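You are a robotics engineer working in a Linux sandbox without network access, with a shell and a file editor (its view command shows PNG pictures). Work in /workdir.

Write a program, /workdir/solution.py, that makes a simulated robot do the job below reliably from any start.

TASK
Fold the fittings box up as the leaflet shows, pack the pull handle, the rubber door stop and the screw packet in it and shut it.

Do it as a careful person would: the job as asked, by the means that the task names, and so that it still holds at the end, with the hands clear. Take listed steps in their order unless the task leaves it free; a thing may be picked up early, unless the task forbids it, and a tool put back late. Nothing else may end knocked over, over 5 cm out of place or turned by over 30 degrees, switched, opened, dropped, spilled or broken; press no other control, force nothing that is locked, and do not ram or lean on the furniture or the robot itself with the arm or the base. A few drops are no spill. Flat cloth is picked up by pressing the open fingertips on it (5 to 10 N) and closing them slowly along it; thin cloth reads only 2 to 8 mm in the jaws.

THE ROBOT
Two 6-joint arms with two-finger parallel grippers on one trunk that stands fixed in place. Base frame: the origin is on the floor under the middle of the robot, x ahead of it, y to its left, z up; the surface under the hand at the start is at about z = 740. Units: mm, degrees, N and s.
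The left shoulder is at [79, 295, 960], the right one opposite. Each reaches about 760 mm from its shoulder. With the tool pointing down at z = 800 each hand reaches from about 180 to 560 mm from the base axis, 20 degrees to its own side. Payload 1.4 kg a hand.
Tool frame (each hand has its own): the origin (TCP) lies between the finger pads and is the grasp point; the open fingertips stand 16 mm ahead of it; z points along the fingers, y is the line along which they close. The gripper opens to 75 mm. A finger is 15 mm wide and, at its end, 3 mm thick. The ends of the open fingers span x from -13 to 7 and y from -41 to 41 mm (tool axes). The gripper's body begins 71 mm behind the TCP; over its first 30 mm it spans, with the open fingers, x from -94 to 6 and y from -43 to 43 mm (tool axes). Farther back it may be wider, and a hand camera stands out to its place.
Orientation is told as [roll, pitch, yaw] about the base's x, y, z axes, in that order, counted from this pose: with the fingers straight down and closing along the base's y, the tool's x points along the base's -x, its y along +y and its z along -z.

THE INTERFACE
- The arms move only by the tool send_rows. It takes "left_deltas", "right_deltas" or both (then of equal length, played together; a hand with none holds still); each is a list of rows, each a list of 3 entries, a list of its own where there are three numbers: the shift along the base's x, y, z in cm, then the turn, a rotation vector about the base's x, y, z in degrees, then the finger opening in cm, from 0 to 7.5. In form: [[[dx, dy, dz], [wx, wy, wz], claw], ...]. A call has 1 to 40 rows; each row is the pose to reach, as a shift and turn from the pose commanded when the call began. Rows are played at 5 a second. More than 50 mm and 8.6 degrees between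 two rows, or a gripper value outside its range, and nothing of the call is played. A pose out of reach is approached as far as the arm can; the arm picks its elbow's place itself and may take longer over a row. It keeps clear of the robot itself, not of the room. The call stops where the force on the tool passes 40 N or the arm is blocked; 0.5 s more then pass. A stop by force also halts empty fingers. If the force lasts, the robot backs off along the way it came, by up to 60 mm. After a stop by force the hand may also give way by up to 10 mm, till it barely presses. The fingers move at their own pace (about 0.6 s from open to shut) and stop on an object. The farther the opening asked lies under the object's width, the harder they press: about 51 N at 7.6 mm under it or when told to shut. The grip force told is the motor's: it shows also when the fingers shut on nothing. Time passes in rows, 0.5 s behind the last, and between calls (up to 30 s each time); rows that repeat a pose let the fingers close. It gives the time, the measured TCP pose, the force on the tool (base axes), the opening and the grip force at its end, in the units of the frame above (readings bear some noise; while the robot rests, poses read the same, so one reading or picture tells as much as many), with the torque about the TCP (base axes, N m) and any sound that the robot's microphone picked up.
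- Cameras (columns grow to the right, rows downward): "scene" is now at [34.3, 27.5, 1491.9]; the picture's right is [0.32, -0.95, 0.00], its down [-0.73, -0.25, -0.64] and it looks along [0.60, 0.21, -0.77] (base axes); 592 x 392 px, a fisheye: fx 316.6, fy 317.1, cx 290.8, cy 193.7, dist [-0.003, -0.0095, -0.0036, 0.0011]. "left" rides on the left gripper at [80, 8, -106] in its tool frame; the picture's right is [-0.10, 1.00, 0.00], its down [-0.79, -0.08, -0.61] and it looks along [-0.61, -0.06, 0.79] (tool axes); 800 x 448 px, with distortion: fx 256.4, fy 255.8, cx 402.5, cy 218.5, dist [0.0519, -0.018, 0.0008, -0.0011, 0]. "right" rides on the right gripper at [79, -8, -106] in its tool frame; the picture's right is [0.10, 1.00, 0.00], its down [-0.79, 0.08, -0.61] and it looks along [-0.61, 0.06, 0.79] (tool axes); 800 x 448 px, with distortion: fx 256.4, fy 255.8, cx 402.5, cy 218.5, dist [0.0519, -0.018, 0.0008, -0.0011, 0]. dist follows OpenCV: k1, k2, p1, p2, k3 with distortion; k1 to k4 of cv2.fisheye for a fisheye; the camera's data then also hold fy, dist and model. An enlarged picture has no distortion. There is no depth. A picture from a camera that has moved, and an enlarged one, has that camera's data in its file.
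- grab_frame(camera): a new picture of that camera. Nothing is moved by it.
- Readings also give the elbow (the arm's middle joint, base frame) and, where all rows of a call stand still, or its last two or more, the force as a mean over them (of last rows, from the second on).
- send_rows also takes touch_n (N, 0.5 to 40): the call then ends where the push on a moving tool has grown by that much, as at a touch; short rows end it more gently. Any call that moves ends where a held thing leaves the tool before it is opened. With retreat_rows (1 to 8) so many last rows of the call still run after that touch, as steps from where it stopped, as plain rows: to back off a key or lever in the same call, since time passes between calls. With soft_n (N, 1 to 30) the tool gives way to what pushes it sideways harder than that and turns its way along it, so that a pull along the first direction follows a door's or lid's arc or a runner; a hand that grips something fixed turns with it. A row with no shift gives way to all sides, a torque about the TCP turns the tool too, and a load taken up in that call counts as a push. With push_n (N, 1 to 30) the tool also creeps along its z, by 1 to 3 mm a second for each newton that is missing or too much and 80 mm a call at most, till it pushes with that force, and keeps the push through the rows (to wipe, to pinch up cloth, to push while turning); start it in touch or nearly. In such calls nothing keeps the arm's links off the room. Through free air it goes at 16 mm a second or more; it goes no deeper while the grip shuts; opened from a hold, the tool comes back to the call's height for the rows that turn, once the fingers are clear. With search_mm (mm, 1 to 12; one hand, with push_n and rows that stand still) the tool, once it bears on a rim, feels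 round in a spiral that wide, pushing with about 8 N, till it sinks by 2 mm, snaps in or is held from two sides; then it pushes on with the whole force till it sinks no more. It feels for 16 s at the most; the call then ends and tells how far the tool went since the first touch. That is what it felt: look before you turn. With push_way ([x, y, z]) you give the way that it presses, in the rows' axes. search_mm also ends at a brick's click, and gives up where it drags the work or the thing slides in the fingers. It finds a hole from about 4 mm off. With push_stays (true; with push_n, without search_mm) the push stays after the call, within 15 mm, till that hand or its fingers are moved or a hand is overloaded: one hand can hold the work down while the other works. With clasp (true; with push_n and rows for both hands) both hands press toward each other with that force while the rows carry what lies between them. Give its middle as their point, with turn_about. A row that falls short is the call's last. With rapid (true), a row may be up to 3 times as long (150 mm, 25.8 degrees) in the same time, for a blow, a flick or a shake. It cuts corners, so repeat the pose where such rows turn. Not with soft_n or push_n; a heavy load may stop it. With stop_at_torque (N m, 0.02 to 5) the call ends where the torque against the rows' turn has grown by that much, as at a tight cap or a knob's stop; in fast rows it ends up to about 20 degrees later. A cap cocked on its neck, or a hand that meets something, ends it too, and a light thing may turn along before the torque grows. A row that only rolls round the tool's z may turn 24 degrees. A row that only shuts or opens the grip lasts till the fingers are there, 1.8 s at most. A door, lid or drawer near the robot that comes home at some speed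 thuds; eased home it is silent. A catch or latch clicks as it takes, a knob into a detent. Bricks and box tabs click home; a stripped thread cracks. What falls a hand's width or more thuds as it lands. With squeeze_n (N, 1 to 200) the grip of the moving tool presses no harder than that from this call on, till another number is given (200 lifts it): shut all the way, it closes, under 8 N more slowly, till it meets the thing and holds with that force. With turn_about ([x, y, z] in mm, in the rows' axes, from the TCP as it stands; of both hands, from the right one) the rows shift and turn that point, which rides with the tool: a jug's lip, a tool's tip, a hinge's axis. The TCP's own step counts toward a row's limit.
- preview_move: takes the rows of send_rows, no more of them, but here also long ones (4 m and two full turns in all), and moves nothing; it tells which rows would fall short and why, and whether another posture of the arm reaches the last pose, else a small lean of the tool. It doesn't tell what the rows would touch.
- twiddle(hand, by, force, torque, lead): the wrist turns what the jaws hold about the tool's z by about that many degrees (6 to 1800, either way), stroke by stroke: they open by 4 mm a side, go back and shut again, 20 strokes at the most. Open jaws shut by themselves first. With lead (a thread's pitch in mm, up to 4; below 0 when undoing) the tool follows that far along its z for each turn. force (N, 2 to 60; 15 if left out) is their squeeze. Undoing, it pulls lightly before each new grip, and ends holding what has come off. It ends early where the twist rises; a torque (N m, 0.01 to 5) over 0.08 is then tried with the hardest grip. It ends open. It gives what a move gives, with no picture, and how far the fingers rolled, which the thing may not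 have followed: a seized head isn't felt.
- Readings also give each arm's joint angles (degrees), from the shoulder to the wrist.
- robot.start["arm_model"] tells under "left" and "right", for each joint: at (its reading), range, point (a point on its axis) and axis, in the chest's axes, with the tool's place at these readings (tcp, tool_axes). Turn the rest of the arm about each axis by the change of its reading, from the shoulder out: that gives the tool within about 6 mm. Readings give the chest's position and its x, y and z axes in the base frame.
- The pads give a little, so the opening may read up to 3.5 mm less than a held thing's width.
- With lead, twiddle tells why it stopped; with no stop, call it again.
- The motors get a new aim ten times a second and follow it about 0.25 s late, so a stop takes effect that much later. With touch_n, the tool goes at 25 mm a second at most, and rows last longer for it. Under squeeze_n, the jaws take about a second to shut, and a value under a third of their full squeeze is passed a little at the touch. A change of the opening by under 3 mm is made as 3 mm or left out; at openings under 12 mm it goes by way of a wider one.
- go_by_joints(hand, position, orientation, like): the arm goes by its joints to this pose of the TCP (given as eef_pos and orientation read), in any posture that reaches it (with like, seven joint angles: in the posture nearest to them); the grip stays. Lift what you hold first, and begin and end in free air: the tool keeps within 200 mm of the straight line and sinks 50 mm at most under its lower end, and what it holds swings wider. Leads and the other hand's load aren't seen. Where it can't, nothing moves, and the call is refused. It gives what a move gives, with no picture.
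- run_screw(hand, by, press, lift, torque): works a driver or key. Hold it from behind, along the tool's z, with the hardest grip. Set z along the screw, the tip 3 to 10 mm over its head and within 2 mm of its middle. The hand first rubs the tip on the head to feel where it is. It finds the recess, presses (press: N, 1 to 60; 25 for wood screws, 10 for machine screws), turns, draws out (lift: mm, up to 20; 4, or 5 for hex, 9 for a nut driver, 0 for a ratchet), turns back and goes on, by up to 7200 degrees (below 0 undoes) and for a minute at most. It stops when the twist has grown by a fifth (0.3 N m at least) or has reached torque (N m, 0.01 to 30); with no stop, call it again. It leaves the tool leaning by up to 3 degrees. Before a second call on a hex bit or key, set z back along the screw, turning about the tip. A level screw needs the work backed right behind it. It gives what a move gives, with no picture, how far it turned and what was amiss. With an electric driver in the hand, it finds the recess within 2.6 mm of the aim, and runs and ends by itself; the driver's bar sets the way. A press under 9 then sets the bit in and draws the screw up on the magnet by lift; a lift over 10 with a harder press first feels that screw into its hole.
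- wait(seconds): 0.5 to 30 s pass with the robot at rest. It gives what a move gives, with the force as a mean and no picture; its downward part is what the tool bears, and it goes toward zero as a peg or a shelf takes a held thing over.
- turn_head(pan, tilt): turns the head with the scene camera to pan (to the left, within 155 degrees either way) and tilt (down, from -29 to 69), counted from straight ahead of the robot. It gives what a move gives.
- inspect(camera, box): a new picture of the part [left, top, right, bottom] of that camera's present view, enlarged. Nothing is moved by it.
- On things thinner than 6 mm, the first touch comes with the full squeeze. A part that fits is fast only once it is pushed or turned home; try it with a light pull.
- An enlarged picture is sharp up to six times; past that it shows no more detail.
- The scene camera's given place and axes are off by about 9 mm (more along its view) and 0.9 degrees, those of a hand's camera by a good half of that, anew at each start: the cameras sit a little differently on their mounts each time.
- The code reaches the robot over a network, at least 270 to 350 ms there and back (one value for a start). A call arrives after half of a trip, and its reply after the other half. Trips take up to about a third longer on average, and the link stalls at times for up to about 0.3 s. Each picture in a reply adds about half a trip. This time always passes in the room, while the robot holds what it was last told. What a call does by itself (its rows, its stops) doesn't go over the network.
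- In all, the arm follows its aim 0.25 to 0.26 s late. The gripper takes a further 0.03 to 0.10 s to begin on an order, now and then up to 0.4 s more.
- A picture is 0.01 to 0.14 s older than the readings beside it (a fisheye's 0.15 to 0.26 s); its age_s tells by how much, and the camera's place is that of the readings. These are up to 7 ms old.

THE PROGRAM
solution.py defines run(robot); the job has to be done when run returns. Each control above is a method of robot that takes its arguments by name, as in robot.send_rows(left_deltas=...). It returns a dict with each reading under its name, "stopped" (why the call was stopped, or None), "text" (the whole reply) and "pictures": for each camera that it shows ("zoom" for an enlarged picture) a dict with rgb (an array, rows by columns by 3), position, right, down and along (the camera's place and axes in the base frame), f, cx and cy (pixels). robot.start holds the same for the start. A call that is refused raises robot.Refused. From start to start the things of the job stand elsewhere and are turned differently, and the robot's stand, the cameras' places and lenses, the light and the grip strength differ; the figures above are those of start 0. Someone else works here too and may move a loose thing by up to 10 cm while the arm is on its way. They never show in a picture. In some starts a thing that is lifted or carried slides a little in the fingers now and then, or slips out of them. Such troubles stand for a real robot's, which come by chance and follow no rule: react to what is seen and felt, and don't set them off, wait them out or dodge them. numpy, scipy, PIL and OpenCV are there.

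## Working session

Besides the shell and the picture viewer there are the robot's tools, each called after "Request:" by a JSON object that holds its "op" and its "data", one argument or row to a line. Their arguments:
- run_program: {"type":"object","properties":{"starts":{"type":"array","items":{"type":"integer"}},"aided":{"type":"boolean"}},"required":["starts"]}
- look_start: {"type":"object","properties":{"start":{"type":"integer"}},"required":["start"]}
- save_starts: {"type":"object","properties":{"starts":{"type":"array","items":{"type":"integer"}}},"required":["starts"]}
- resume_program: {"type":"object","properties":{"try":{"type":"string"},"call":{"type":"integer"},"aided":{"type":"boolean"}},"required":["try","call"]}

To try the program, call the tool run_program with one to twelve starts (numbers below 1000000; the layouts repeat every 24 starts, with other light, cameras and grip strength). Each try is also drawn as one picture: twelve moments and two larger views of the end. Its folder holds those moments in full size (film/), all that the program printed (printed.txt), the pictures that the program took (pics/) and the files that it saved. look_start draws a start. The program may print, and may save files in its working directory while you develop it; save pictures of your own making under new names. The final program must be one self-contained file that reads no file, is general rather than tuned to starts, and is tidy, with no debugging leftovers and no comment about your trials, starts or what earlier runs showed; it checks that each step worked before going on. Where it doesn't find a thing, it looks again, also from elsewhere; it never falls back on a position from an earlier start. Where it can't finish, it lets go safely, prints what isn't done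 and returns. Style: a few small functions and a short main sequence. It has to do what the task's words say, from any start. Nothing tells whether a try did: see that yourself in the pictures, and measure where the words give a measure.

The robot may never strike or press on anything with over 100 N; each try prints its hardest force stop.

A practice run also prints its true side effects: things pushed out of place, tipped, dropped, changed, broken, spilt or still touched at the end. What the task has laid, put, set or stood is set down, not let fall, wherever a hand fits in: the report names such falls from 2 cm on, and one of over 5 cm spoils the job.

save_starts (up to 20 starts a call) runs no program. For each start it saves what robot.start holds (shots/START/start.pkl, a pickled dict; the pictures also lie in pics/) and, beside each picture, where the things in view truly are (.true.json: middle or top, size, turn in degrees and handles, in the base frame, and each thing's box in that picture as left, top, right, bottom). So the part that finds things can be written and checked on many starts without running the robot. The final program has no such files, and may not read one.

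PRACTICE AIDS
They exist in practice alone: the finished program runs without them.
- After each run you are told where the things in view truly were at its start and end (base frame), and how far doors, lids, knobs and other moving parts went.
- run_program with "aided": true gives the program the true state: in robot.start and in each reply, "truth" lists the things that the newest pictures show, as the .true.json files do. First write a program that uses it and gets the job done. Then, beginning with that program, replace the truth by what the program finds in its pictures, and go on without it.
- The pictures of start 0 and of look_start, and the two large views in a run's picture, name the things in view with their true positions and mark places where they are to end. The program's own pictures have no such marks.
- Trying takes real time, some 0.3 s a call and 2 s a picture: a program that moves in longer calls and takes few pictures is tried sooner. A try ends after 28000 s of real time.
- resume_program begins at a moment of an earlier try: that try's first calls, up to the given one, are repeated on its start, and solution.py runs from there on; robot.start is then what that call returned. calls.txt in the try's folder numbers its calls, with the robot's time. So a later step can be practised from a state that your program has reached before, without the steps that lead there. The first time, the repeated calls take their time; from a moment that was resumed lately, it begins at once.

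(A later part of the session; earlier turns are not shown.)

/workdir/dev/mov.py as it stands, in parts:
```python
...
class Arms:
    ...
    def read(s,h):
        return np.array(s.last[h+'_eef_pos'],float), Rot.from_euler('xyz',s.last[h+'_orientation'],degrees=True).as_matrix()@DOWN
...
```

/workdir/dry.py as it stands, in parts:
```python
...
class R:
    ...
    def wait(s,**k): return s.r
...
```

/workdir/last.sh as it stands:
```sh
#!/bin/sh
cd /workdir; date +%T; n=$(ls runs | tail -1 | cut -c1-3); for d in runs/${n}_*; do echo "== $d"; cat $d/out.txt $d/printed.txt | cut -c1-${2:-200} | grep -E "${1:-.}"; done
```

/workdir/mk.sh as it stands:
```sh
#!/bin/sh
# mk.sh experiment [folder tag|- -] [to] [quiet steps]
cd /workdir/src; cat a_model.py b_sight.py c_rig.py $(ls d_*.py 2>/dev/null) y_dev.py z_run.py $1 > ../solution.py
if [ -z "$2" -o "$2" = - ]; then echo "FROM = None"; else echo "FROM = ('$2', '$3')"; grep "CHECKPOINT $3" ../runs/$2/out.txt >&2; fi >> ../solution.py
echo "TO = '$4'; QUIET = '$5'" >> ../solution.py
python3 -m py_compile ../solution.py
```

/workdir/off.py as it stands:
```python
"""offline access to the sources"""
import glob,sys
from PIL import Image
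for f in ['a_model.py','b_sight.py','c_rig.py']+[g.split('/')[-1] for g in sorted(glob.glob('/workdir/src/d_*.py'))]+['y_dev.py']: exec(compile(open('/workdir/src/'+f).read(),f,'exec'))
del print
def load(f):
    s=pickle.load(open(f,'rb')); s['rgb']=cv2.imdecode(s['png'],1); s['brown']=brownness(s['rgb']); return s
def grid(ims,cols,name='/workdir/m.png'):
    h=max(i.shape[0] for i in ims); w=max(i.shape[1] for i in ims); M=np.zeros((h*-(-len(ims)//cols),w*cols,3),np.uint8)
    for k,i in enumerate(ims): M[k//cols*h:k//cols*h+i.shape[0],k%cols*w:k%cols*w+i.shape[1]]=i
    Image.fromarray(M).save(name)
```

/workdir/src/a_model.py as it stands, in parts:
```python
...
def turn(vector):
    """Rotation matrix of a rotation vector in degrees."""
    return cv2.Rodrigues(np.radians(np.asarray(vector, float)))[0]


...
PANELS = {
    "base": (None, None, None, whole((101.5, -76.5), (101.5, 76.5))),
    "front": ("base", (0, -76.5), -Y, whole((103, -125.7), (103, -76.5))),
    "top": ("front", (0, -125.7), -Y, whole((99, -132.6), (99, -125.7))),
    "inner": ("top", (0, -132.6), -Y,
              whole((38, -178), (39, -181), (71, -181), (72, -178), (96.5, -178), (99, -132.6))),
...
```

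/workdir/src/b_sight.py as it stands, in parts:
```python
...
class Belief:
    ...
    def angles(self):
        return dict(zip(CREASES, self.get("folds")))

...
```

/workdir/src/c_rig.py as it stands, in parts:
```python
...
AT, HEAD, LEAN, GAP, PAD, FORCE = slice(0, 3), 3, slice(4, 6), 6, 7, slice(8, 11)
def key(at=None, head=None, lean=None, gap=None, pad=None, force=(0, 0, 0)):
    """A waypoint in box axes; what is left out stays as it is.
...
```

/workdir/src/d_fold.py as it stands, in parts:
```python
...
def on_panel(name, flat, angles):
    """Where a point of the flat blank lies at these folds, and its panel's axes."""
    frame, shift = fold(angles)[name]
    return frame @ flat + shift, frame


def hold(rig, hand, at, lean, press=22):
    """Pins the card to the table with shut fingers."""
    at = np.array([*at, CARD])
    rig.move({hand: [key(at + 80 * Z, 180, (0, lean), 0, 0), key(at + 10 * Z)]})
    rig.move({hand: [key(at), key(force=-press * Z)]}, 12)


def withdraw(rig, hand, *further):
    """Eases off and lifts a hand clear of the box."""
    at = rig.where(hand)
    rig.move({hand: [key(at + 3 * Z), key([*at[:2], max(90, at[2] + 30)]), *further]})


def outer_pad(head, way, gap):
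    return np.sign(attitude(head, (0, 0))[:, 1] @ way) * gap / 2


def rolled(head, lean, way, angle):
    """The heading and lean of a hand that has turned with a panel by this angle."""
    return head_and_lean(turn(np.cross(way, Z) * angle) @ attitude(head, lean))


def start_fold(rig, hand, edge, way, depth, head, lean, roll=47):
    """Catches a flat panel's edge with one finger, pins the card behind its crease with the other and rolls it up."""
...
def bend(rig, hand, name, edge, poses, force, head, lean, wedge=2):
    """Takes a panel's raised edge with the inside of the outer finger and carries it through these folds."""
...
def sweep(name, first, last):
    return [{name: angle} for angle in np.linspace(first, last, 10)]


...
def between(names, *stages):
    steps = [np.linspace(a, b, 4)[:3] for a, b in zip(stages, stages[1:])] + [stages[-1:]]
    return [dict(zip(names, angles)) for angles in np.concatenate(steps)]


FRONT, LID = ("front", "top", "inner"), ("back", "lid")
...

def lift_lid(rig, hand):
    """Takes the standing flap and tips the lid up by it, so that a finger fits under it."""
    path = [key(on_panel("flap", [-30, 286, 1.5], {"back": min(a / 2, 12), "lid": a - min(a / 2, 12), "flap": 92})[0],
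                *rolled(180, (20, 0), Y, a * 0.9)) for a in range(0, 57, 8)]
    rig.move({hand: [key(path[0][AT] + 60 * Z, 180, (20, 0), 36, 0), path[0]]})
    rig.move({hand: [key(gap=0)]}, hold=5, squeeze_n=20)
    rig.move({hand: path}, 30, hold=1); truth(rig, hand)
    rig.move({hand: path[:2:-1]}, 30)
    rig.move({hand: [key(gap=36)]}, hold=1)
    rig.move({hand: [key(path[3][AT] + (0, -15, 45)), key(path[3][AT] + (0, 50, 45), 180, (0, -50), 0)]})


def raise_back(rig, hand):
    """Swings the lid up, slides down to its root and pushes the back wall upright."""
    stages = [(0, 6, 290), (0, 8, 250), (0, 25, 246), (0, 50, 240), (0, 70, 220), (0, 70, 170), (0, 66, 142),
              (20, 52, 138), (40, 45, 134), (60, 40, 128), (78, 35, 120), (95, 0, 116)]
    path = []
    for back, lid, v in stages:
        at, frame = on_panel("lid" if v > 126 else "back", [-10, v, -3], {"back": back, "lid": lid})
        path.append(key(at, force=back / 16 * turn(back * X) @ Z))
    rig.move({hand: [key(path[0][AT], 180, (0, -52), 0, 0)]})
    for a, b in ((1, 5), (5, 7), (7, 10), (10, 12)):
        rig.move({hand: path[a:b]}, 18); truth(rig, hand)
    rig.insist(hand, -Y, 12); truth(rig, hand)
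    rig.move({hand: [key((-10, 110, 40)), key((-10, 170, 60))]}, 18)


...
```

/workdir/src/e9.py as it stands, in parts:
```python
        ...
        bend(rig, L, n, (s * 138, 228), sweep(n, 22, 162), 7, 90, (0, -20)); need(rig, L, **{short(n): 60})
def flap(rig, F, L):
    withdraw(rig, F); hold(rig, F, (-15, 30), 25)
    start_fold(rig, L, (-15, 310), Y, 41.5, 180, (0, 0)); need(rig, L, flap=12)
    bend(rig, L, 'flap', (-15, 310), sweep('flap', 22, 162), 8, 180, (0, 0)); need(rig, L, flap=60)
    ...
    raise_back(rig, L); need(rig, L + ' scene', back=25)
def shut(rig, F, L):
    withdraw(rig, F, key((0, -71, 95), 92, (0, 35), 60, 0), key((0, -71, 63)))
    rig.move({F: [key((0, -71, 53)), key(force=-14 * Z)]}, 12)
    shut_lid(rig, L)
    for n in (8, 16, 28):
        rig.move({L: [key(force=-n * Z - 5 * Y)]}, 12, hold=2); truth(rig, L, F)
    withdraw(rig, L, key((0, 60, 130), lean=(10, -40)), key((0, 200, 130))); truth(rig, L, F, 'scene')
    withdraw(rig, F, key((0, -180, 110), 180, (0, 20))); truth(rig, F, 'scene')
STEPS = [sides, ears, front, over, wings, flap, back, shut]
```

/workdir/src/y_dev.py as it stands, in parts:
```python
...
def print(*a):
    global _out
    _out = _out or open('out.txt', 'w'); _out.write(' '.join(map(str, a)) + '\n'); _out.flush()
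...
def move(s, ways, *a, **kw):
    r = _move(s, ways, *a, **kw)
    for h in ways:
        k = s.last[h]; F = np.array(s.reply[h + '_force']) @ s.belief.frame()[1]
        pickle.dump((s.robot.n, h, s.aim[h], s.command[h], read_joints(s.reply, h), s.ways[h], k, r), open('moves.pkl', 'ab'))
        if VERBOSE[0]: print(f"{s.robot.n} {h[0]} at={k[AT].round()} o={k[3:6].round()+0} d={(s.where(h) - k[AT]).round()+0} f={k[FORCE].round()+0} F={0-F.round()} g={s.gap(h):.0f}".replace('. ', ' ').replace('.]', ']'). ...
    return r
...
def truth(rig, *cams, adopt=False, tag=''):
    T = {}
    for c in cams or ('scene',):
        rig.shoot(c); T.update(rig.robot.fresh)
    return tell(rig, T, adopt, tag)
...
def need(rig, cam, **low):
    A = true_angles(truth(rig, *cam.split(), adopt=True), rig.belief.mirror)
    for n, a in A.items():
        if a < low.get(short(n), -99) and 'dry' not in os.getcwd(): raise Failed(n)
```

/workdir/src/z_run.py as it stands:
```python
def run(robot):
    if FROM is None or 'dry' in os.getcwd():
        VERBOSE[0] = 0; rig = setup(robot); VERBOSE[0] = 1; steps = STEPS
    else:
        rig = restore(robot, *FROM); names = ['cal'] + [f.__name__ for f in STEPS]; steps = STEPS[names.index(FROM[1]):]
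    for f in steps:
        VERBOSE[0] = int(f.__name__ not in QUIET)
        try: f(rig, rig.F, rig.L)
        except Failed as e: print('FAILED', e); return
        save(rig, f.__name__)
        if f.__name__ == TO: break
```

```bash
cd /workdir && cat runs/042_start18/out.txt | cut -c1-150 | tail -45
```

```text
CLIP 176 right [53.7 50.1 64.6 92.5 45.  57.3]
176 r at=-30 247 86 o=176 20 21 d=11 -6 3 f=0 0 0 F=-4 4 0 g=2
177 r at=-30 247 86 o=176 20 21 d=-1 1 -1 f=0 0 0 F=0 1 -2 g=36
178 r at=-30 297 131 o=180 0 -50 d=-1 2 -1 f=0 0 0 F=5 2 -1 g=0
   T 180  lid=24 flap=82 x=391 y=104 yaw=0
181 r at=-10 290 14 o=180 0 -52 d=-1 2 -1 f=0 0 0 F=4 0 -3 g=0
182 r at=-10 162 89 o=180 0 -52 d=0 6 0 f=0 0 0 F=-1 -2 0 g=0
   T 183  back=10 lid=55
184 r at=-10 136 15 o=180 0 -52 d=-4 5 -1 f=0 0 0 F=3 -2 -3 g=0
   T 185  back=7 lid=53
186 r at=-10 105 47 o=180 0 -52 d=-1 19 -18 f=0 -3 2 F=1 -9 6 g=0
   T 187  back=14 lid=78
188 r at=-10 78 41 o=180 0 -52 d=5 28 -4 f=0 -6 -1 F=4 -21 -8 g=0
   T 189  back=16 lid=90 fbe=92 nbe=90 x=393 y=114
190 r at=-10 78 41 o=180 0 -52 d=5 27 -3 f=0 -9 -1 F=4 -24 -9 g=0
191 r at=-10 78 41 o=180 0 -52 d=5 3 16 f=0 -12 -1 F=2 -12 -6 g=0
192 r at=-10 78 41 o=180 0 -52 d=4 -23 27 f=0 -13 -1 F=-1 -5 -3 g=0
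   T 193  back=86 lid=45 fbe=89 nbe=89
194 r at=-10 170 60 o=180 0 -52 d=0 0 1 f=0 0 0 F=-4 2 3 g=0
   T 196  back=40 lid=49 flap=91 fbe=84 nbe=85
CHECKPOINT back 196
197 l at=0 -71 63 o=92 0 35 d=0 -1 0 f=0 0 0 F=1 1 -3 g=60
198 l at=0 -71 53 o=92 0 35 d=-2 -4 -4 f=0 0 -14 F=1 2 -18 g=59
199 r at=-10 128 93 o=180 0 -55 d=-2 3 0 f=0 0 0 F=4 -1 -3 g=72
200 r at=-10 61 105 o=180 0 -55 d=-7 -4 7 f=0 -6 -1 F=8 -8 -4 g=72
   T 202  back=62 lid=61 fbe=92 nbe=91
203 r at=-10 32 93 o=180 0 -49 d=-5 -7 19 f=0 -5 -2 F=4 -7 -7 g=72
   T 205  back=90 lid=66 fbe=90 fw=92
206 r at=-10 21 82 o=180 0 -37 d=-4 -8 20 f=0 -4 -3 F=5 -6 -9 g=72
   T 208  
209 r at=-10 13 68 o=180 0 -24 d=-4 -9 21 f=0 -4 -3 F=4 -6 -9 g=72
   T 211  
212 r at=-10 8 50 o=180 0 -9 d=-6 -6 36 f=0 -3 -3 F=5 -10 -11 g=72
   T 214  
215 r at=-10 8 50 o=180 0 -9 d=-6 -7 34 f=0 -5 -8 F=2 -8 -19 g=72
   T 217  
218 r at=-10 8 50 o=180 0 -9 d=-10 -4 24 f=0 -5 -20 F=0 -8 -29 g=72
   T 220  lid=67 flap=88 nbe=90
NOTE 221 ["right hand out of reach, approached as far as the arm can: row 6 (row 6: the arm can't take that pose from this posture; short by 14.0 mm a
222 r at=0 150 200 o=180 0 -9 d=-2 -177 21 f=0 0 0 F=-1 0 -1 g=72
   T 225  back=51 lid=51 flap=91 fbe=86 nbe=86
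NOTE 226 ['left hand out of reach, approached as far as the arm can: row 20 (row 20: joint 4 at its end (1 is at the shoulder); short by 5.0 mm and 2.
227 l at=0 -180 160 o=180 0 35 d=27 40 35 f=0 0 0 F=-1 0 0 g=60
   T 229  
CHECKPOINT shut 229
```

View /workdir/runs/042_start18/film.png

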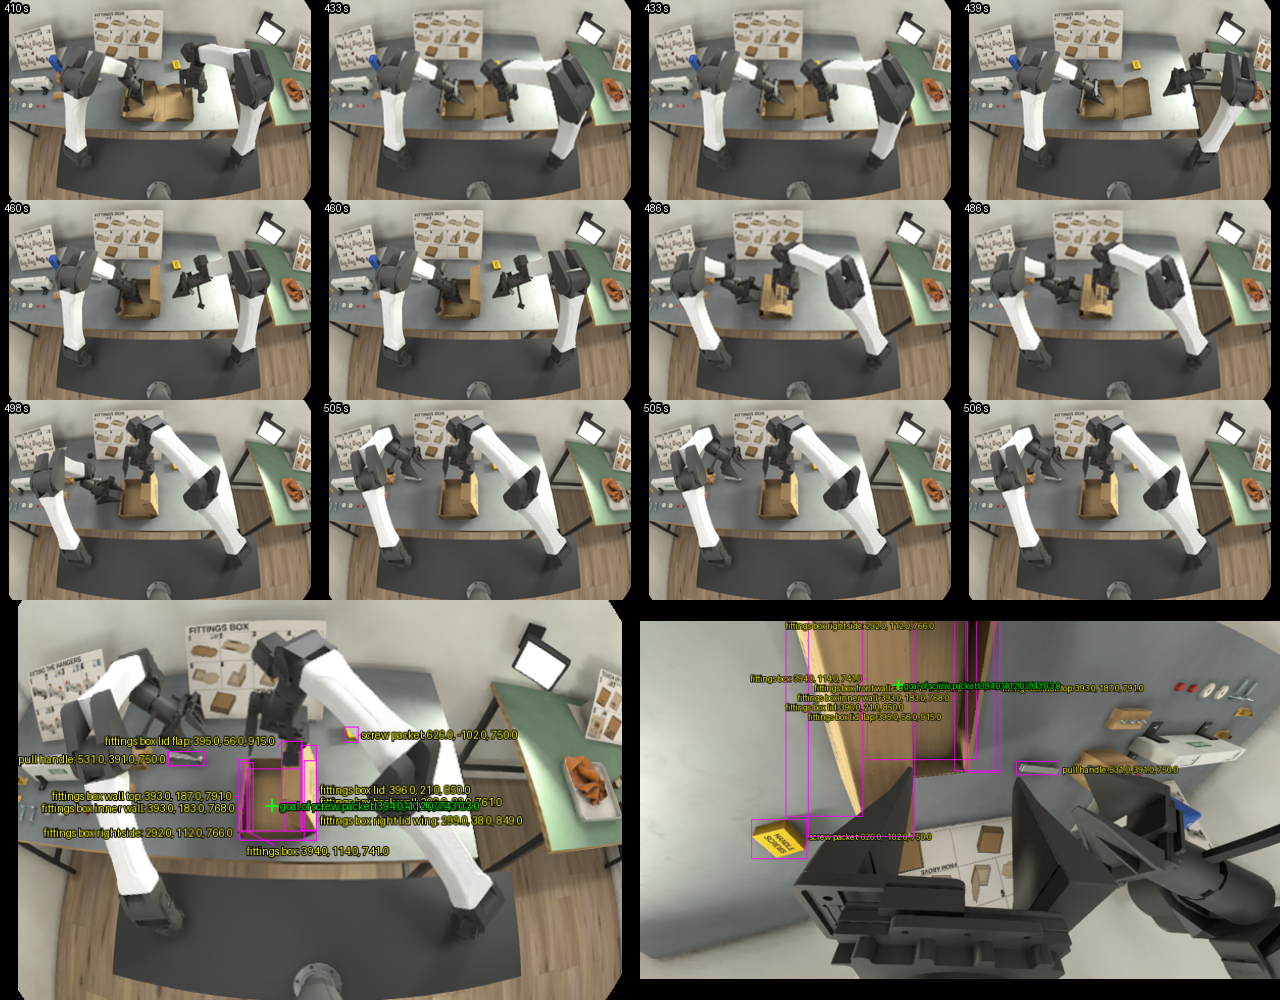

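```bash
cd /workdir && ls pics start0/pics; ls runs/00[1-4]*; python3 -c "
import json
for t in json.load(open('shots/18/pics/000_scene.true.json')) if isinstance(json.load(open('shots/18/pics/000_scene.true.json')),list) else json.load(open('shots/18/pics/000_scene.true.json')).items(): print(t)
" | cut -c1-330
```

```text
pics:

start0/pics:
000_left.json
000_left.png
000_right.json
000_right.png
000_scene.json
000_scene.png
runs/003_start1:
calls.txt
film
film.png
pics
printed.txt
solution.py

runs/004_start1:
calls.txt
film
film.png
pics
printed.txt
solution.py
('time_s', 0.0)
('things', [{'name': 'fittings box', 'centre': [418.0, 125.0, 741.0], 'size': [203.0, 153.0, 3.0], 'yaw': 176.0, 'tilt': 0, 'foot_top_z': [740.0, 743.0], 'box': [291, 194, 375, 278]}, {'name': 'pull handle', 'centre': [531.0, 391.0, 750.0], 'size': [112.0, 16.0, 21.0], 'yaw': -100.0, 'tilt': 0, 'foot_top_z': [740.0, 761.0], 'box
```

```bash
cd /workdir && ls runs/003_start1/pics runs/004_start1/pics | head -60; python3 - <<'E'
import json
for t in json.load(open('shots/18/pics/000_scene.true.json'))['things']: print(str(t)[:420])
E
```

```text
runs/003_start1/pics:
000_left.json
000_left.png
000_right.json
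000_right.png
000_scene.json
000_scene.png
002_scene.json
002_scene.png
003_zoom.json
003_zoom.png
004_zoom.json
004_zoom.png
005_zoom.json
005_zoom.png
006_zoom.json
006_zoom.png
007_zoom.json
007_zoom.png
008_zoom.json
008_zoom.png

runs/004_start1/pics:
000_left.json
000_left.png
000_right.json
000_right.png
000_scene.json
000_scene.png
002_scene.json
002_scene.png
004_zoom.json
004_zoom.png
005_zoom.json
005_zoom.png
008_zoom.json
008_zoom.png
010_zoom.json
010_zoom.png
013_zoom.json
013_zoom.png
014_right.json
014_right.png
016_zoom.json
016_zoom.png
019_zoom.json
019_zoom.png
021_zoom.json
021_zoom.png
024_zoom.json
024_zoom.png
061_right.json
061_right.png
062_scene.json
062_scene.png
{'name': 'fittings box', 'centre': [418.0, 125.0, 741.0], 'size': [203.0, 153.0, 3.0], 'yaw': 176.0, 'tilt': 0, 'foot_top_z': [740.0, 743.0], 'box': [291, 194, 375, 278]}
{'name': 'pull handle', 'centre': [531.0, 391.0, 750.0], 'size': [112.0, 16.0, 21.0], 'yaw': -100.0, 'tilt': 0, 'foot_top_z': [740.0, 761.0], 'box': [256, 154, 287, 178]}
{'name': 'fittings box inside', 'top': [417.0, 123.0, 743.0], 'size': [176.0, 116.0], 'yaw': 176.0}
{'name': 'rubber door stop', 'centre': [724.0, 457.0, 750.0], 'size': [38.0, 38.0, 21.0], 'yaw': -167.0, 'tilt': 0, 'foot_top_z': [740.0, 761.0], 'box': [278, 116, 289, 127]}
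{'name': 'screw packet', 'centre': [626.0, -102.0, 750.0], 'size': [60.0, 40.0, 20.0], 'yaw': 10.0, 'tilt': 0, 'foot_top_z': [740.0, 760.0]}
{'name': 'fittings box right lid wing', 'centre': [288.0, -67.0, 741.0], 'handles': [[273.0, -77.0, 741.0]], 'moves': 'turns', 'axis': [0.07, 1.0, 0.0], 'pivot': [307.0, -65.0, 741.0], 'now': 0.0, 'shut_open': [90.0, 0.0], 'box': [359, 283, 407, 324]}
{'name': 'fittings box right back ear', 'centre': [285.0, 33.0, 741.0], 'handles': [[288.0, 12.0, 741.0]], 'moves': 'turns', 'axis': [-1.0, 0.07, 0.0], 'pivot': [286.0, 60.0, 741.0], 'now': 0.0, 'shut_open': [90.0, 0.0], 'box': [331, 277, 360, 299]}
{'name': 'fittings box lid', 'centre': [404.0, -72.0, 741.0], 'moves': 'turns', 'axis': [-1.0, 0.07, 0.0], 'pivot': [409.0, -1.0, 741.0], 'now': 0.0, 'shut_open': [90.0, 0.0], 'box': [358, 231, 423, 315]}
{'name': 'fittings box back wall', 'centre': [410.0, 24.0, 741.0], 'moves': 'turns', 'axis': [-1.0, 0.07, 0.0], 'pivot': [412.0, 48.0, 741.0], 'now': -0.0, 'shut_open': [90.0, 0.0], 'box': [341, 218, 381, 286]}
{'name': 'fittings box right side', 'centre': [292.0, 133.0, 741.0], 'moves': 'turns', 'axis': [0.07, 1.0, 0.0], 'pivot': [316.0, 132.0, 741.0], 'now': 0.0, 'shut_open': [90.0, 0.0], 'box': [281, 248, 341, 292]}
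{'name': 'fittings box lid flap', 'centre': [397.0, -163.0, 741.0], 'handles': [[397.0, -176.0, 741.0]], 'moves': 'turns', 'axis': [-1.0, 0.07, 0.0], 'pivot': [399.0, -143.0, 741.0], 'now': 0.0, 'shut_open': [90.0, 0.0], 'box': [409, 258, 444, 314]}
{'name': 'hanger screw', 'centre': [420.0, 553.0, 762.0], 'size': [9.0, 9.0, 20.0], 'yaw': 0.0, 'tilt': 0, 'foot_top_z': [752.0, 772.0]}
{'name': 'hanger screw', 'centre': [420.0, 578.0, 762.0], 'size': [9.0, 9.0, 20.0], 'yaw': 0.0, 'tilt': 0, 'foot_top_z': [752.0, 772.0]}
{'name': 'hanger screw', 'centre': [420.0, 603.0, 762.0], 'size': [9.0, 9.0, 20.0], 'yaw': 0.0, 'tilt': 0, 'foot_top_z': [752.0, 772.0]}
{'name': 'screw block', 'centre': [420.0, 590.0, 750.0], 'size': [100.0, 40.0, 20.0], 'yaw': -90.0, 'tilt': 0, 'foot_top_z': [740.0, 760.0], 'box': [183, 155, 216, 179]}
{'name': 'hanger screw', 'centre': [420.0, 628.0, 762.0], 'size': [9.0, 9.0, 20.0], 'yaw': 0.0, 'tilt': 0, 'foot_top_z': [752.0, 772.0]}
```

```bash
cd /workdir && python3 - <<'E'
from off import *
ims=[np.array(Image.open(f'runs/003_start1/pics/00{i}_zoom.png').convert('RGB')) for i in range(3,9)]
print([i.shape for i in ims])
grid([cv2.resize(i,None,fx=600/i.shape[1],fy=600/i.shape[1],interpolation=cv2.INTER_AREA) for i in ims[:4]],2)
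E
```

```text
[(592, 592, 3), (592, 592, 3), (592, 592, 3), (592, 592, 3), (592, 592, 3), (592, 592, 3)]
```

View /workdir/m.png

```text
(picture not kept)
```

```bash
cd /workdir && grep -n -A16 "^def shut_lid" runs/042_start18/solution.py; python3 - <<'E'
from off import *
import glob
fs=sorted(glob.glob('runs/042_start18/shots/*.pkl'))
print([ (f[-7:-4],pickle.load(open(f,'rb'))['name'][0]) for f in fs])
s=[load(f'runs/042_start18/shots/{n}.pkl') for n in ('201','204')]
grid([a['rgb'] for a in s],1)
E
```

```text
661:def shut_lid(rig, hand):
662-    """Cups the lid's crease with the open fingers and rolls it shut."""
663-    path = []
664-    for angles in between(LID, (45, 30), (80, 35), (90, 48), (90, 62), (90, 76), (90, 92)):
665-        low, back = on_panel("back", [-10, 114, 0], angles)
666-        high, lid = on_panel("lid", [-10, 125.6 + 68 - 10 * np.cos(np.radians(angles["lid"])), 0], angles)
667-        span = high - low
668-        path.append(key(high, lean=(0, -min(55, np.degrees(np.arctan2(span[2], -span[1])))), force=3 * lid[:, 2] + 3 * back[:, 2]))
669-    rig.move({hand: [key(path[0][AT] + 25 * Y, 180, path[0][LEAN], 72, outer_pad(180, -Y, 72)), key(path[0][AT])]})
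670-    for i in range(0, len(path) - 1, 3):
671-        rig.move({hand: path[i + 1:i + 4]}, 18); truth(rig, hand, rig.F)
672-# ---- development hooks
673-import os, pickle, time, builtins, json
674-np.set_printoptions(suppress=True, precision=1, linewidth=220)
675-_out = None
676-def print(*a):
677-    global _out
[('175', 'r'), ('179', 'r'), ('180', 's'), ('183', 'r'), ('185', 'r'), ('187', 'r'), ('189', 'r'), ('193', 'r'), ('195', 'r'), ('196', 's'), ('201', 'r'), ('202', 'l'), ('204', 'r'), ('205', 'l'), ('207', 'r'), ('208', 'l'), ('210', 'r'), ('211', 'l'), ('213', 'r'), ('214', 'l'), ('216', 'r'), ('217', 'l'), ('219', 'r'), ('220', 'l'), ('223', 'r'), ('224', 'l'), ('225', 's'), ('228', 'l'), ('229', 's')]
```

View /workdir/m.png

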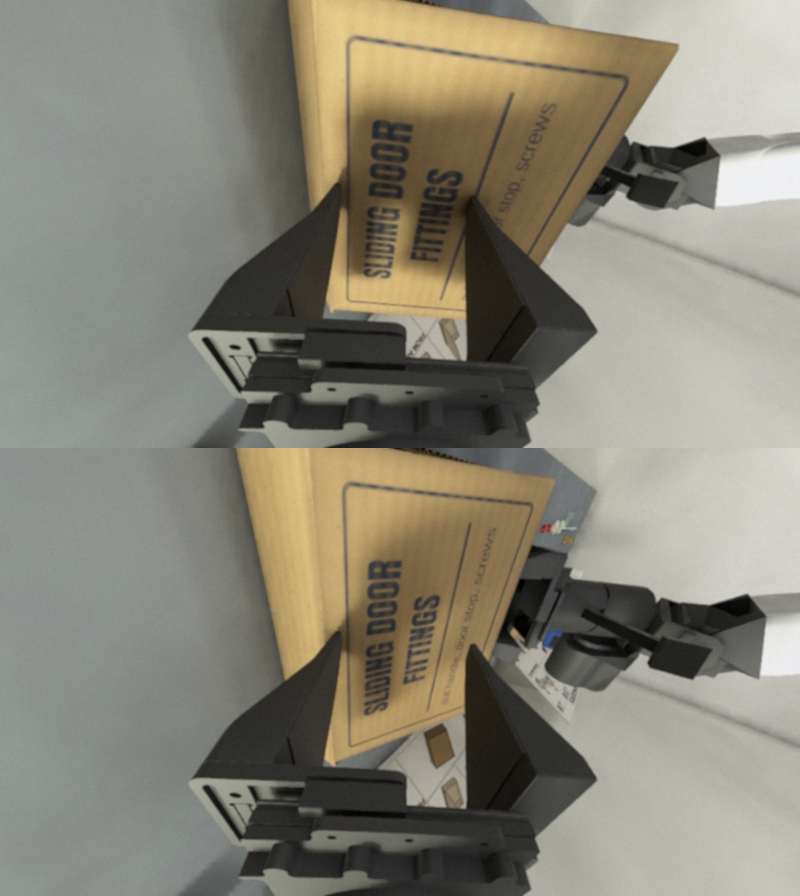

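```bash
cd /workdir/src && python3 - <<'E'
s=open('d_fold.py').read()
i=s.index('def shut_lid')
s=s[:i]+'''def cupped(angles, ahead, down):
    """The waypoint of open fingers that stand on the back wall and on the lid."""
    low, back = on_panel("back", [-10, 110, 0], angles)
    high, lid = on_panel("lid", [-10, 192 - 14 * np.cos(np.radians(angles["lid"])), 0], angles)
    span = high - low
    return key(high, 180, (0, -min(55, np.degrees(np.arctan2(span[2], -span[1])))), 72, outer_pad(180, -Y, 72),
               down * lid[:, 2] + ahead * back[:, 2])
'''
open('d_fold.py','w').write(s)
s=open('e9.py').read()
i=s.index('def shut')
s=s[:i]+'''def shut(rig, F, L):
    withdraw(rig, F, key((0, -75, 95), 92, (0, 48), 60, 0), key((0, -75, 63)))
    rig.move({F: [key((0, -75, 53)), key(force=-14 * Z)]}, 12)
    path = [cupped(a, 1.5, 1) for a in between(LID, (45, 30), (80, 35), (90, 48), (90, 60))]
    rig.move({L: [key(path[0][AT] + 25 * Y, 180, path[0][LEAN], 72, path[0][PAD]), key(path[0][AT])]})
    for i in range(0, len(path) - 1, 3):
        rig.move({L: path[i + 1:i + 4]}, 18); truth(rig, L, F)
def tuck(rig, F, L):
    rig.move({F: [key((0, -78, 56)), key((0, -88, 60))]}, 18); truth(rig, L, F)
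    rig.move({L: [cupped(dict(back=88, lid=78), 0, 3)]}, 12, hold=1); truth(rig, L, F)
    rig.move({F: [key((0, -62, 60), force=2 * Y)]}, 10, hold=1); truth(rig, L, F)
    rig.move({L: [cupped(dict(back=90, lid=86), 0, 5)]}, 12, hold=1); truth(rig, L, F)
    rig.move({F: [key((0, -88, 64))]}, 18); truth(rig, L, F)
    rig.move({L: [cupped(dict(back=90, lid=91), 1, 10)]}, 12, hold=1); truth(rig, L, F)
def home(rig, F, L):
    rig.move({F: [key((0, -80, 80)), key((0, -52, 75), lean=(0, 35)), key((0, -52, 53)), key(force=-20 * Z)]}, 14, hold=3); truth(rig, L, F)
    withdraw(rig, L, key((0, 130, 110), lean=(0, -30))); truth(rig, L, F)
    withdraw(rig, F, key((0, -160, 110), 180, (0, 20))); truth(rig, F, 'scene')
    rig.robot.wait(seconds=20); truth(rig, F, 'scene')
STEPS = [sides, ears, front, over, wings, flap, back, shut, tuck, home]
'''
open('e9.py','w').write(s)
E
cd /workdir && ./mk.sh e9.py 042_start18 back x "" && python3 dry.py | tail -8
```

```text
CLIP 154 left [-51.9  52.1  66.6  91.9 -46.3 -55.5]
CLOSE 154 8
CLIP 156 left [-51.   48.1  68.8  91.7 -44.  -53.4]
CHECKPOINT back 173
CHECKPOINT shut 185
CHECKPOINT tuck 203
CHECKPOINT home 215
CHECKPOINT back 196
```

Request:
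{"op": "resume_program", "data": {
  "try": "042_start18",
  "call": 196,
  "aided": true
}}

```text
start 18: the program ran to its end; ended at 537 s after 42 calls; force stops 0; side effects: none; picture: runs/044_start18/film.png
truly, at the start (base frame, mm): fittings box middle [418.0, 125.0, 741.0], turned 176.0 degrees; pull handle middle [531.0, 391.0, 750.0], turned -100.0 degrees; fittings box inside top [417.0, 123.0, 743.0], turned 176.0 degrees; rubber door stop middle [724.0, 457.0, 750.0], turned -167.0 degrees; screw packet middle [626.0, -102.0, 750.0], turned 10.0 degrees; fittings box right lid wing middle [288.0, -67.0, 741.0], turned to 0.0 degrees (shut 90.0, open 0.0); fittings box right back ear middle [285.0, 33.0, 741.0], turned to 0.0 degrees (shut 90.0, open 0.0); fittings box lid middle [404.0, -72.0, 741.0], turned to 0.0 degrees (shut 90.0, open 0.0); fittings box back wall middle [410.0, 24.0, 741.0], turned to -0.0 degrees (shut 90.0, open 0.0); fittings box right side middle [292.0, 133.0, 741.0], turned to 0.0 degrees (shut 90.0, open 0.0); fittings box lid flap middle [397.0, -163.0, 741.0], turned to 0.0 degrees (shut 90.0, open 0.0); hanger screw middle [420.0, 553.0, 762.0], turned 0.0 degrees; hanger screw middle [420.0, 578.0, 762.0], turned 0.0 degrees; hanger screw middle [420.0, 603.0, 762.0], turned 0.0 degrees; screw block middle [420.0, 590.0, 750.0], turned -90.0 degrees; hanger screw middle [420.0, 628.0, 762.0], turned 0.0 degrees
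truly, at the end (base frame, mm): fittings box middle [396.0, 107.0, 741.0], turned 180.0 degrees; pull handle middle [531.0, 391.0, 750.0], turned -100.0 degrees; fittings box inside top [396.0, 106.0, 743.0], turned 180.0 degrees; rubber door stop middle [724.0, 457.0, 750.0], turned -167.0 degrees; screw packet middle [626.0, -102.0, 750.0], turned 10.0 degrees; fittings box lid middle [395.0, 18.0, 848.0], turned to 54.8 degrees (shut 90.0, open 0.0); fittings box back wall middle [395.0, 15.0, 760.0], turned to 50.1 degrees (shut 90.0, open 0.0); fittings box wall top middle [396.0, 181.0, 790.0], turned to 93.3 degrees (shut 90.0, open 0.0); fittings box lid flap middle [396.0, 55.0, 911.0], turned to 92.6 degrees (shut 90.0, open 0.0); fittings box left lid wing middle [492.0, 36.0, 847.0], turned to 91.2 degrees (shut 90.0, open 0.0); fittings box front wall middle [396.0, 184.0, 766.0], turned to 89.4 degrees (shut 90.0, open 0.0); fittings box right lid wing middle [298.0, 37.0, 847.0], turned to 89.9 degrees (shut 90.0, open 0.0); fittings box inner wall middle [396.0, 177.0, 766.0], turned to 85.8 degrees (shut 90.0, open 0.0); fittings box left back ear middle [470.0, 32.0, 766.0], turned to 86.7 degrees (shut 90.0, open 0.0); fittings box right back ear middle [321.0, 33.0, 766.0], turned to 86.7 degrees (shut 90.0, open 0.0); fittings box left side middle [498.0, 107.0, 766.0], turned to 89.6 degrees (shut 90.0, open 0.0)
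truly, parts that move: fittings box right lid wing turns from 90 (shut) to 0 (open) degrees: 0 at the start, 0 to 91.1 on the way, 89.9 at the end; fittings box right back ear turns from 90 (shut) to 0 (open) degrees: 0 at the start, 0 to 90.1 on the way, 86.7 at the end; fittings box lid turns from 90 (shut) to 0 (open) degrees: 0 at the start, 0 to 92.2 on the way, 54.8 at the end; fittings box back wall turns from 90 (shut) to 0 (open) degrees: -0 at the start, -0 to 90.5 on the way, 50.1 at the end; fittings box right side turns from 90 (shut) to 0 (open) degrees: 0 at the start, 0 to 89.6 on the way, 89.6 at the end; fittings box lid flap turns from 90 (shut) to 0 (open) degrees: 0 at the start, 0 to 104.7 on the way, 92.6 at the end; fittings box inner wall turns from 90 (shut) to 0 (open) degrees: 99.4 at the start, 85.8 to 99.4 on the way, 85.8 at the end; fittings box front wall turns from 90 (shut) to 0 (open) degrees: 89.5 at the start, 89.4 to 90.5 on the way, 89.4 at the end
```

```bash
cd /workdir && ./last.sh . 170
```

```text
12:50:21
== runs/044_start18
197 l at=0 -75 63 o=92 0 48 d=-1 0 1 f=0 0 0 F=0 0 -2 g=60
198 l at=0 -75 53 o=92 0 48 d=-2 -1 -3 f=0 0 -14 F=2 2 -16 g=59
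199 r at=-10 127 88 o=180 0 -55 d=-1 4 0 f=0 0 0 F=3 -1 -2 g=72
200 r at=-10 63 100 o=180 0 -55 d=-5 0 3 f=0 -2 0 F=4 -5 -2 g=72
   T 202  front=90 top=80 inner=99 back=62 lid=61 flap=91 fs=89 fbe=88 fw=92 ns=89 nbe=88 nw=91 x=394 y=114
203 r at=-10 35 90 o=180 0 -52 d=-4 2 0 f=0 -2 -1 F=4 -3 -2 g=72
   T 205  back=81
206 r at=-10 26 82 o=180 0 -42 d=-3 0 0 f=0 -2 -1 F=5 -4 -2 g=72
   T 208  back=84 lid=68 nbe=89
CHECKPOINT shut 208
209 l at=0 -88 60 o=92 0 48 d=0 0 0 f=0 0 0 F=0 -1 3 g=60
   T 211  
212 r at=-10 17 67 o=180 0 -28 d=-1 -2 2 f=0 -1 -3 F=4 -2 -3 g=72
   T 214  back=86 lid=78 x=397 y=121
215 l at=0 -62 60 o=92 0 48 d=1 -1 1 f=0 2 0 F=-2 5 3 g=60
   T 217  lid=85 flap=105 y=109
218 r at=-10 11 57 o=180 0 -18 d=-3 9 -7 f=0 0 -5 F=4 -6 -5 g=72
   T 220  back=90 lid=92 flap=93 nfe=90 y=107
221 l at=0 -88 64 o=92 0 48 d=1 -1 -2 f=0 0 0 F=3 -2 -2 g=60
   T 223  
224 r at=-10 10 51 o=180 0 -13 d=-3 10 -2 f=0 -1 -10 F=4 -7 -12 g=72
   T 226  
CHECKPOINT tuck 226
227 l at=0 -52 53 o=92 0 35 d=-6 -2 -6 f=0 0 -20 F=-2 0 -20 g=59
   T 229  top=92 inner=87
230 r at=0 130 110 o=180 0 -30 d=-1 2 0 f=0 0 0 F=-4 3 1 g=72
   T 232  
233 l at=0 -160 110 o=180 0 20 d=2 1 1 f=0 0 0 F=0 0 2 g=60
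   T 235  inner=86 back=50 lid=55 fbe=87 nbe=87
   T 238  
CHECKPOINT home 238
```

```bash
cd /workdir/src && python3 - <<'E'
s=open('d_fold.py').read()
i=s.index('def lift_lid'); j=s.index('def raise_back')
s=s[:i]+'''def pinch_ear(rig, hand, name, width):
    """Straddles a side wall, which doubles its ear back, and squeezes the two together."""
    u, v = np.sign(PANELS[name][1])
    away, over = np.array([u * 99, v * 128, 22]), np.array([u * 99, v * 45, 22])
    rig.move({hand: [key(away + 60 * Z, 180 - 90 * v, (0, -25 * v), 60, 0), key(away)]})
    rig.move({hand: [key(over)]}, 16); truth(rig, hand)
    rig.move({hand: [key(over - u * (width / 2 - 4) * X, gap=width)]}, hold=3, squeeze_n=200); truth(rig, hand)
    rig.move({hand: [key(over, gap=60), key(away - 25 * v * Y), key(away + 60 * Z)]}, 25)


def lift_lid(rig, hand):
    """Takes the standing flap and tips the lid up by it, so that a finger fits under it."""
    flap = rig.belief.angles()["flap"]
    path = [key(on_panel("flap", [-30, 290, 1.5], {"back": a / 4, "lid": a * 3 / 4, "flap": flap})[0],
                *rolled(180, (10, 0), Y, a + flap - 90)) for a in range(0, 57, 8)]
    rig.move({hand: [key(path[0][AT] + 50 * turn(flap * X) @ Y, path[0][HEAD], path[0][LEAN], 40, 0), path[0]]})
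    rig.move({hand: [key(gap=0)]}, hold=5, squeeze_n=20)
    rig.move({hand: path}, 30, hold=1); truth(rig, hand)
    rig.move({hand: path[:2:-1]}, 30)
    rig.move({hand: [key(gap=40)]}, hold=1)
    rig.move({hand: [key(path[3][AT] + (0, 5, 40)), key(path[3][AT] + (0, 70, 40), 180, (0, -50), 0)]})


'''+s[j:]
s=s.replace("stages = [(0, 6, 290),","stages = [(0, 6, 310),")
open('d_fold.py','w').write(s)
s=open('e9.py').read()
i=s.index('def flap'); j=s.index('def shut')
s=s[:i]+'''def pinch(rig, F, L):
    withdraw(rig, F); hold(rig, F, (-15, 0), 30)
    for n in ('near', 'far'):
        pinch_ear(rig, L, n + ' back ear', 12); need(rig, L)
def flap(rig, F, L):
    start_fold(rig, L, (-15, 310), Y, 41.5, 180, (0, 0)); need(rig, L, flap=12)
    bend(rig, L, 'flap', (-15, 310), sweep('flap', 22, 92), 3, 180, (0, 0)); need(rig, L, flap=30)
def lift(rig, F, L):
    withdraw(rig, F); hold(rig, F, (-15, 20), 42)
    lift_lid(rig, L); need(rig, L + ' scene', lid=8)
def back(rig, F, L):
    raise_back(rig, L); need(rig, L + ' scene', back=25)
'''+s[j:]
s=s.replace('wings, flap, back, shut','wings, pinch, flap, lift, back, shut')
open('e9.py','w').write(s)
E
cd /workdir && ./mk.sh e9.py 040_start18 wings back "" && python3 dry.py | tail -12
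```

```text
CHECKPOINT ears 72
CHECKPOINT front 85
CHECKPOINT over 109
CHECKPOINT wings 134
CHECKPOINT pinch 151
CHECKPOINT flap 162
CLIP 166 left [24.2 81.3 84.8 86.7 76.6 72.7]
CLIP 167 left [ 16.7  89.2  81.1 101.9  82.7  89. ]
CLIP 168 left [15.7 79.9 87.9 88.5 84.8 75.8]
CHECKPOINT lift 174
CHECKPOINT back 187
CHECKPOINT wings 154
```

Request:
{"op": "resume_program", "data": {
  "try": "040_start18",
  "call": 154,
  "aided": true
}}

```text
start 18: the program ran to its end; ended at 489 s after 59 calls; force stops 1, the hardest at 40 N; side effects: fit box is still touched; fit box roll is still touched; fit box lid is still touched; picture: runs/045_start18/film.png
truly, at the start (base frame, mm): fittings box middle [418.0, 125.0, 741.0], turned 176.0 degrees; pull handle middle [531.0, 391.0, 750.0], turned -100.0 degrees; fittings box inside top [417.0, 123.0, 743.0], turned 176.0 degrees; rubber door stop middle [724.0, 457.0, 750.0], turned -167.0 degrees; screw packet middle [626.0, -102.0, 750.0], turned 10.0 degrees; fittings box right lid wing middle [288.0, -67.0, 741.0], turned to 0.0 degrees (shut 90.0, open 0.0); fittings box right back ear middle [285.0, 33.0, 741.0], turned to 0.0 degrees (shut 90.0, open 0.0); fittings box lid middle [404.0, -72.0, 741.0], turned to 0.0 degrees (shut 90.0, open 0.0); fittings box back wall middle [410.0, 24.0, 741.0], turned to -0.0 degrees (shut 90.0, open 0.0); fittings box right side middle [292.0, 133.0, 741.0], turned to 0.0 degrees (shut 90.0, open 0.0); fittings box lid flap middle [397.0, -163.0, 741.0], turned to 0.0 degrees (shut 90.0, open 0.0); hanger screw middle [420.0, 553.0, 762.0], turned 0.0 degrees; hanger screw middle [420.0, 578.0, 762.0], turned 0.0 degrees; hanger screw middle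 [420.0, 603.0, 762.0], turned 0.0 degrees; screw block middle [420.0, 590.0, 750.0], turned -90.0 degrees; hanger screw middle [420.0, 628.0, 762.0], turned 0.0 degrees
truly, at the end (base frame, mm): fittings box middle [389.0, 117.0, 741.0], turned 179.0 degrees; pull handle middle [531.0, 391.0, 750.0], turned -100.0 degrees; fittings box inside top [389.0, 116.0, 743.0], turned 179.0 degrees; rubber door stop middle [724.0, 457.0, 750.0], turned -167.0 degrees; screw packet middle [626.0, -102.0, 750.0], turned 10.0 degrees; fittings box lid middle [385.0, -52.0, 798.0], turned to 51.6 degrees (shut 90.0, open 0.0); fittings box lid flap middle [384.0, -91.0, 874.0], turned to 54.2 degrees (shut 90.0, open 0.0); fittings box inner wall middle [390.0, 187.0, 766.0], turned to 84.8 degrees (shut 90.0, open 0.0); fittings box front wall middle [390.0, 194.0, 766.0], turned to 89.4 degrees (shut 90.0, open 0.0); fittings box wall top middle [390.0, 191.0, 790.0], turned to 94.3 degrees (shut 90.0, open 0.0); fittings box right back ear middle [313.0, 47.0, 766.0], turned to 91.5 degrees (shut 90.0, open 0.0); fittings box right lid wing middle [289.0, -38.0, 812.0], turned to 91.1 degrees (shut 90.0, open 0.0); fittings box right side middle [287.0, 120.0, 766.0], turned to 90.5 degrees (shut 90.0, open 0.0); fittings box back wall middle [386.0, 16.0, 742.0], turned to 0.3 degrees (shut 90.0, open 0.0); fittings box right front ear middle [318.0, 192.0, 766.0], turned to 89.6 degrees (shut 90.0, open 0.0); fittings box left back ear middle [461.0, 44.0, 766.0], turned to 93.1 degrees (shut 90.0, open 0.0)
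truly, parts that move: fittings box right lid wing turns from 90 (shut) to 0 (open) degrees: 0 at the start, 0 to 169.2 on the way, 91.1 at the end; fittings box right back ear turns from 90 (shut) to 0 (open) degrees: 0 at the start, 0 to 166.9 on the way, 91.5 at the end; fittings box lid turns from 90 (shut) to 0 (open) degrees: 0 at the start, 0 to 94.4 on the way, 51.6 at the end; fittings box back wall turns from 90 (shut) to 0 (open) degrees: -0 at the start, -1.2 to 11.3 on the way, 0.3 at the end; fittings box right side turns from 90 (shut) to 0 (open) degrees: 0 at the start, 0 to 90.5 on the way, 90.5 at the end; fittings box lid flap turns from 90 (shut) to 0 (open) degrees: 0 at the start, 0 to 107.6 on the way, 54.2 at the end; fittings box inner wall turns from 90 (shut) to 0 (open) degrees: 24.7 at the start, 24.7 to 109.6 on the way, 84.8 at the end; fittings box left back ear turns from 90 (shut) to 0 (open) degrees: 71.9 at the start, 71.8 to 169.1 on the way, 93.1 at the end
```

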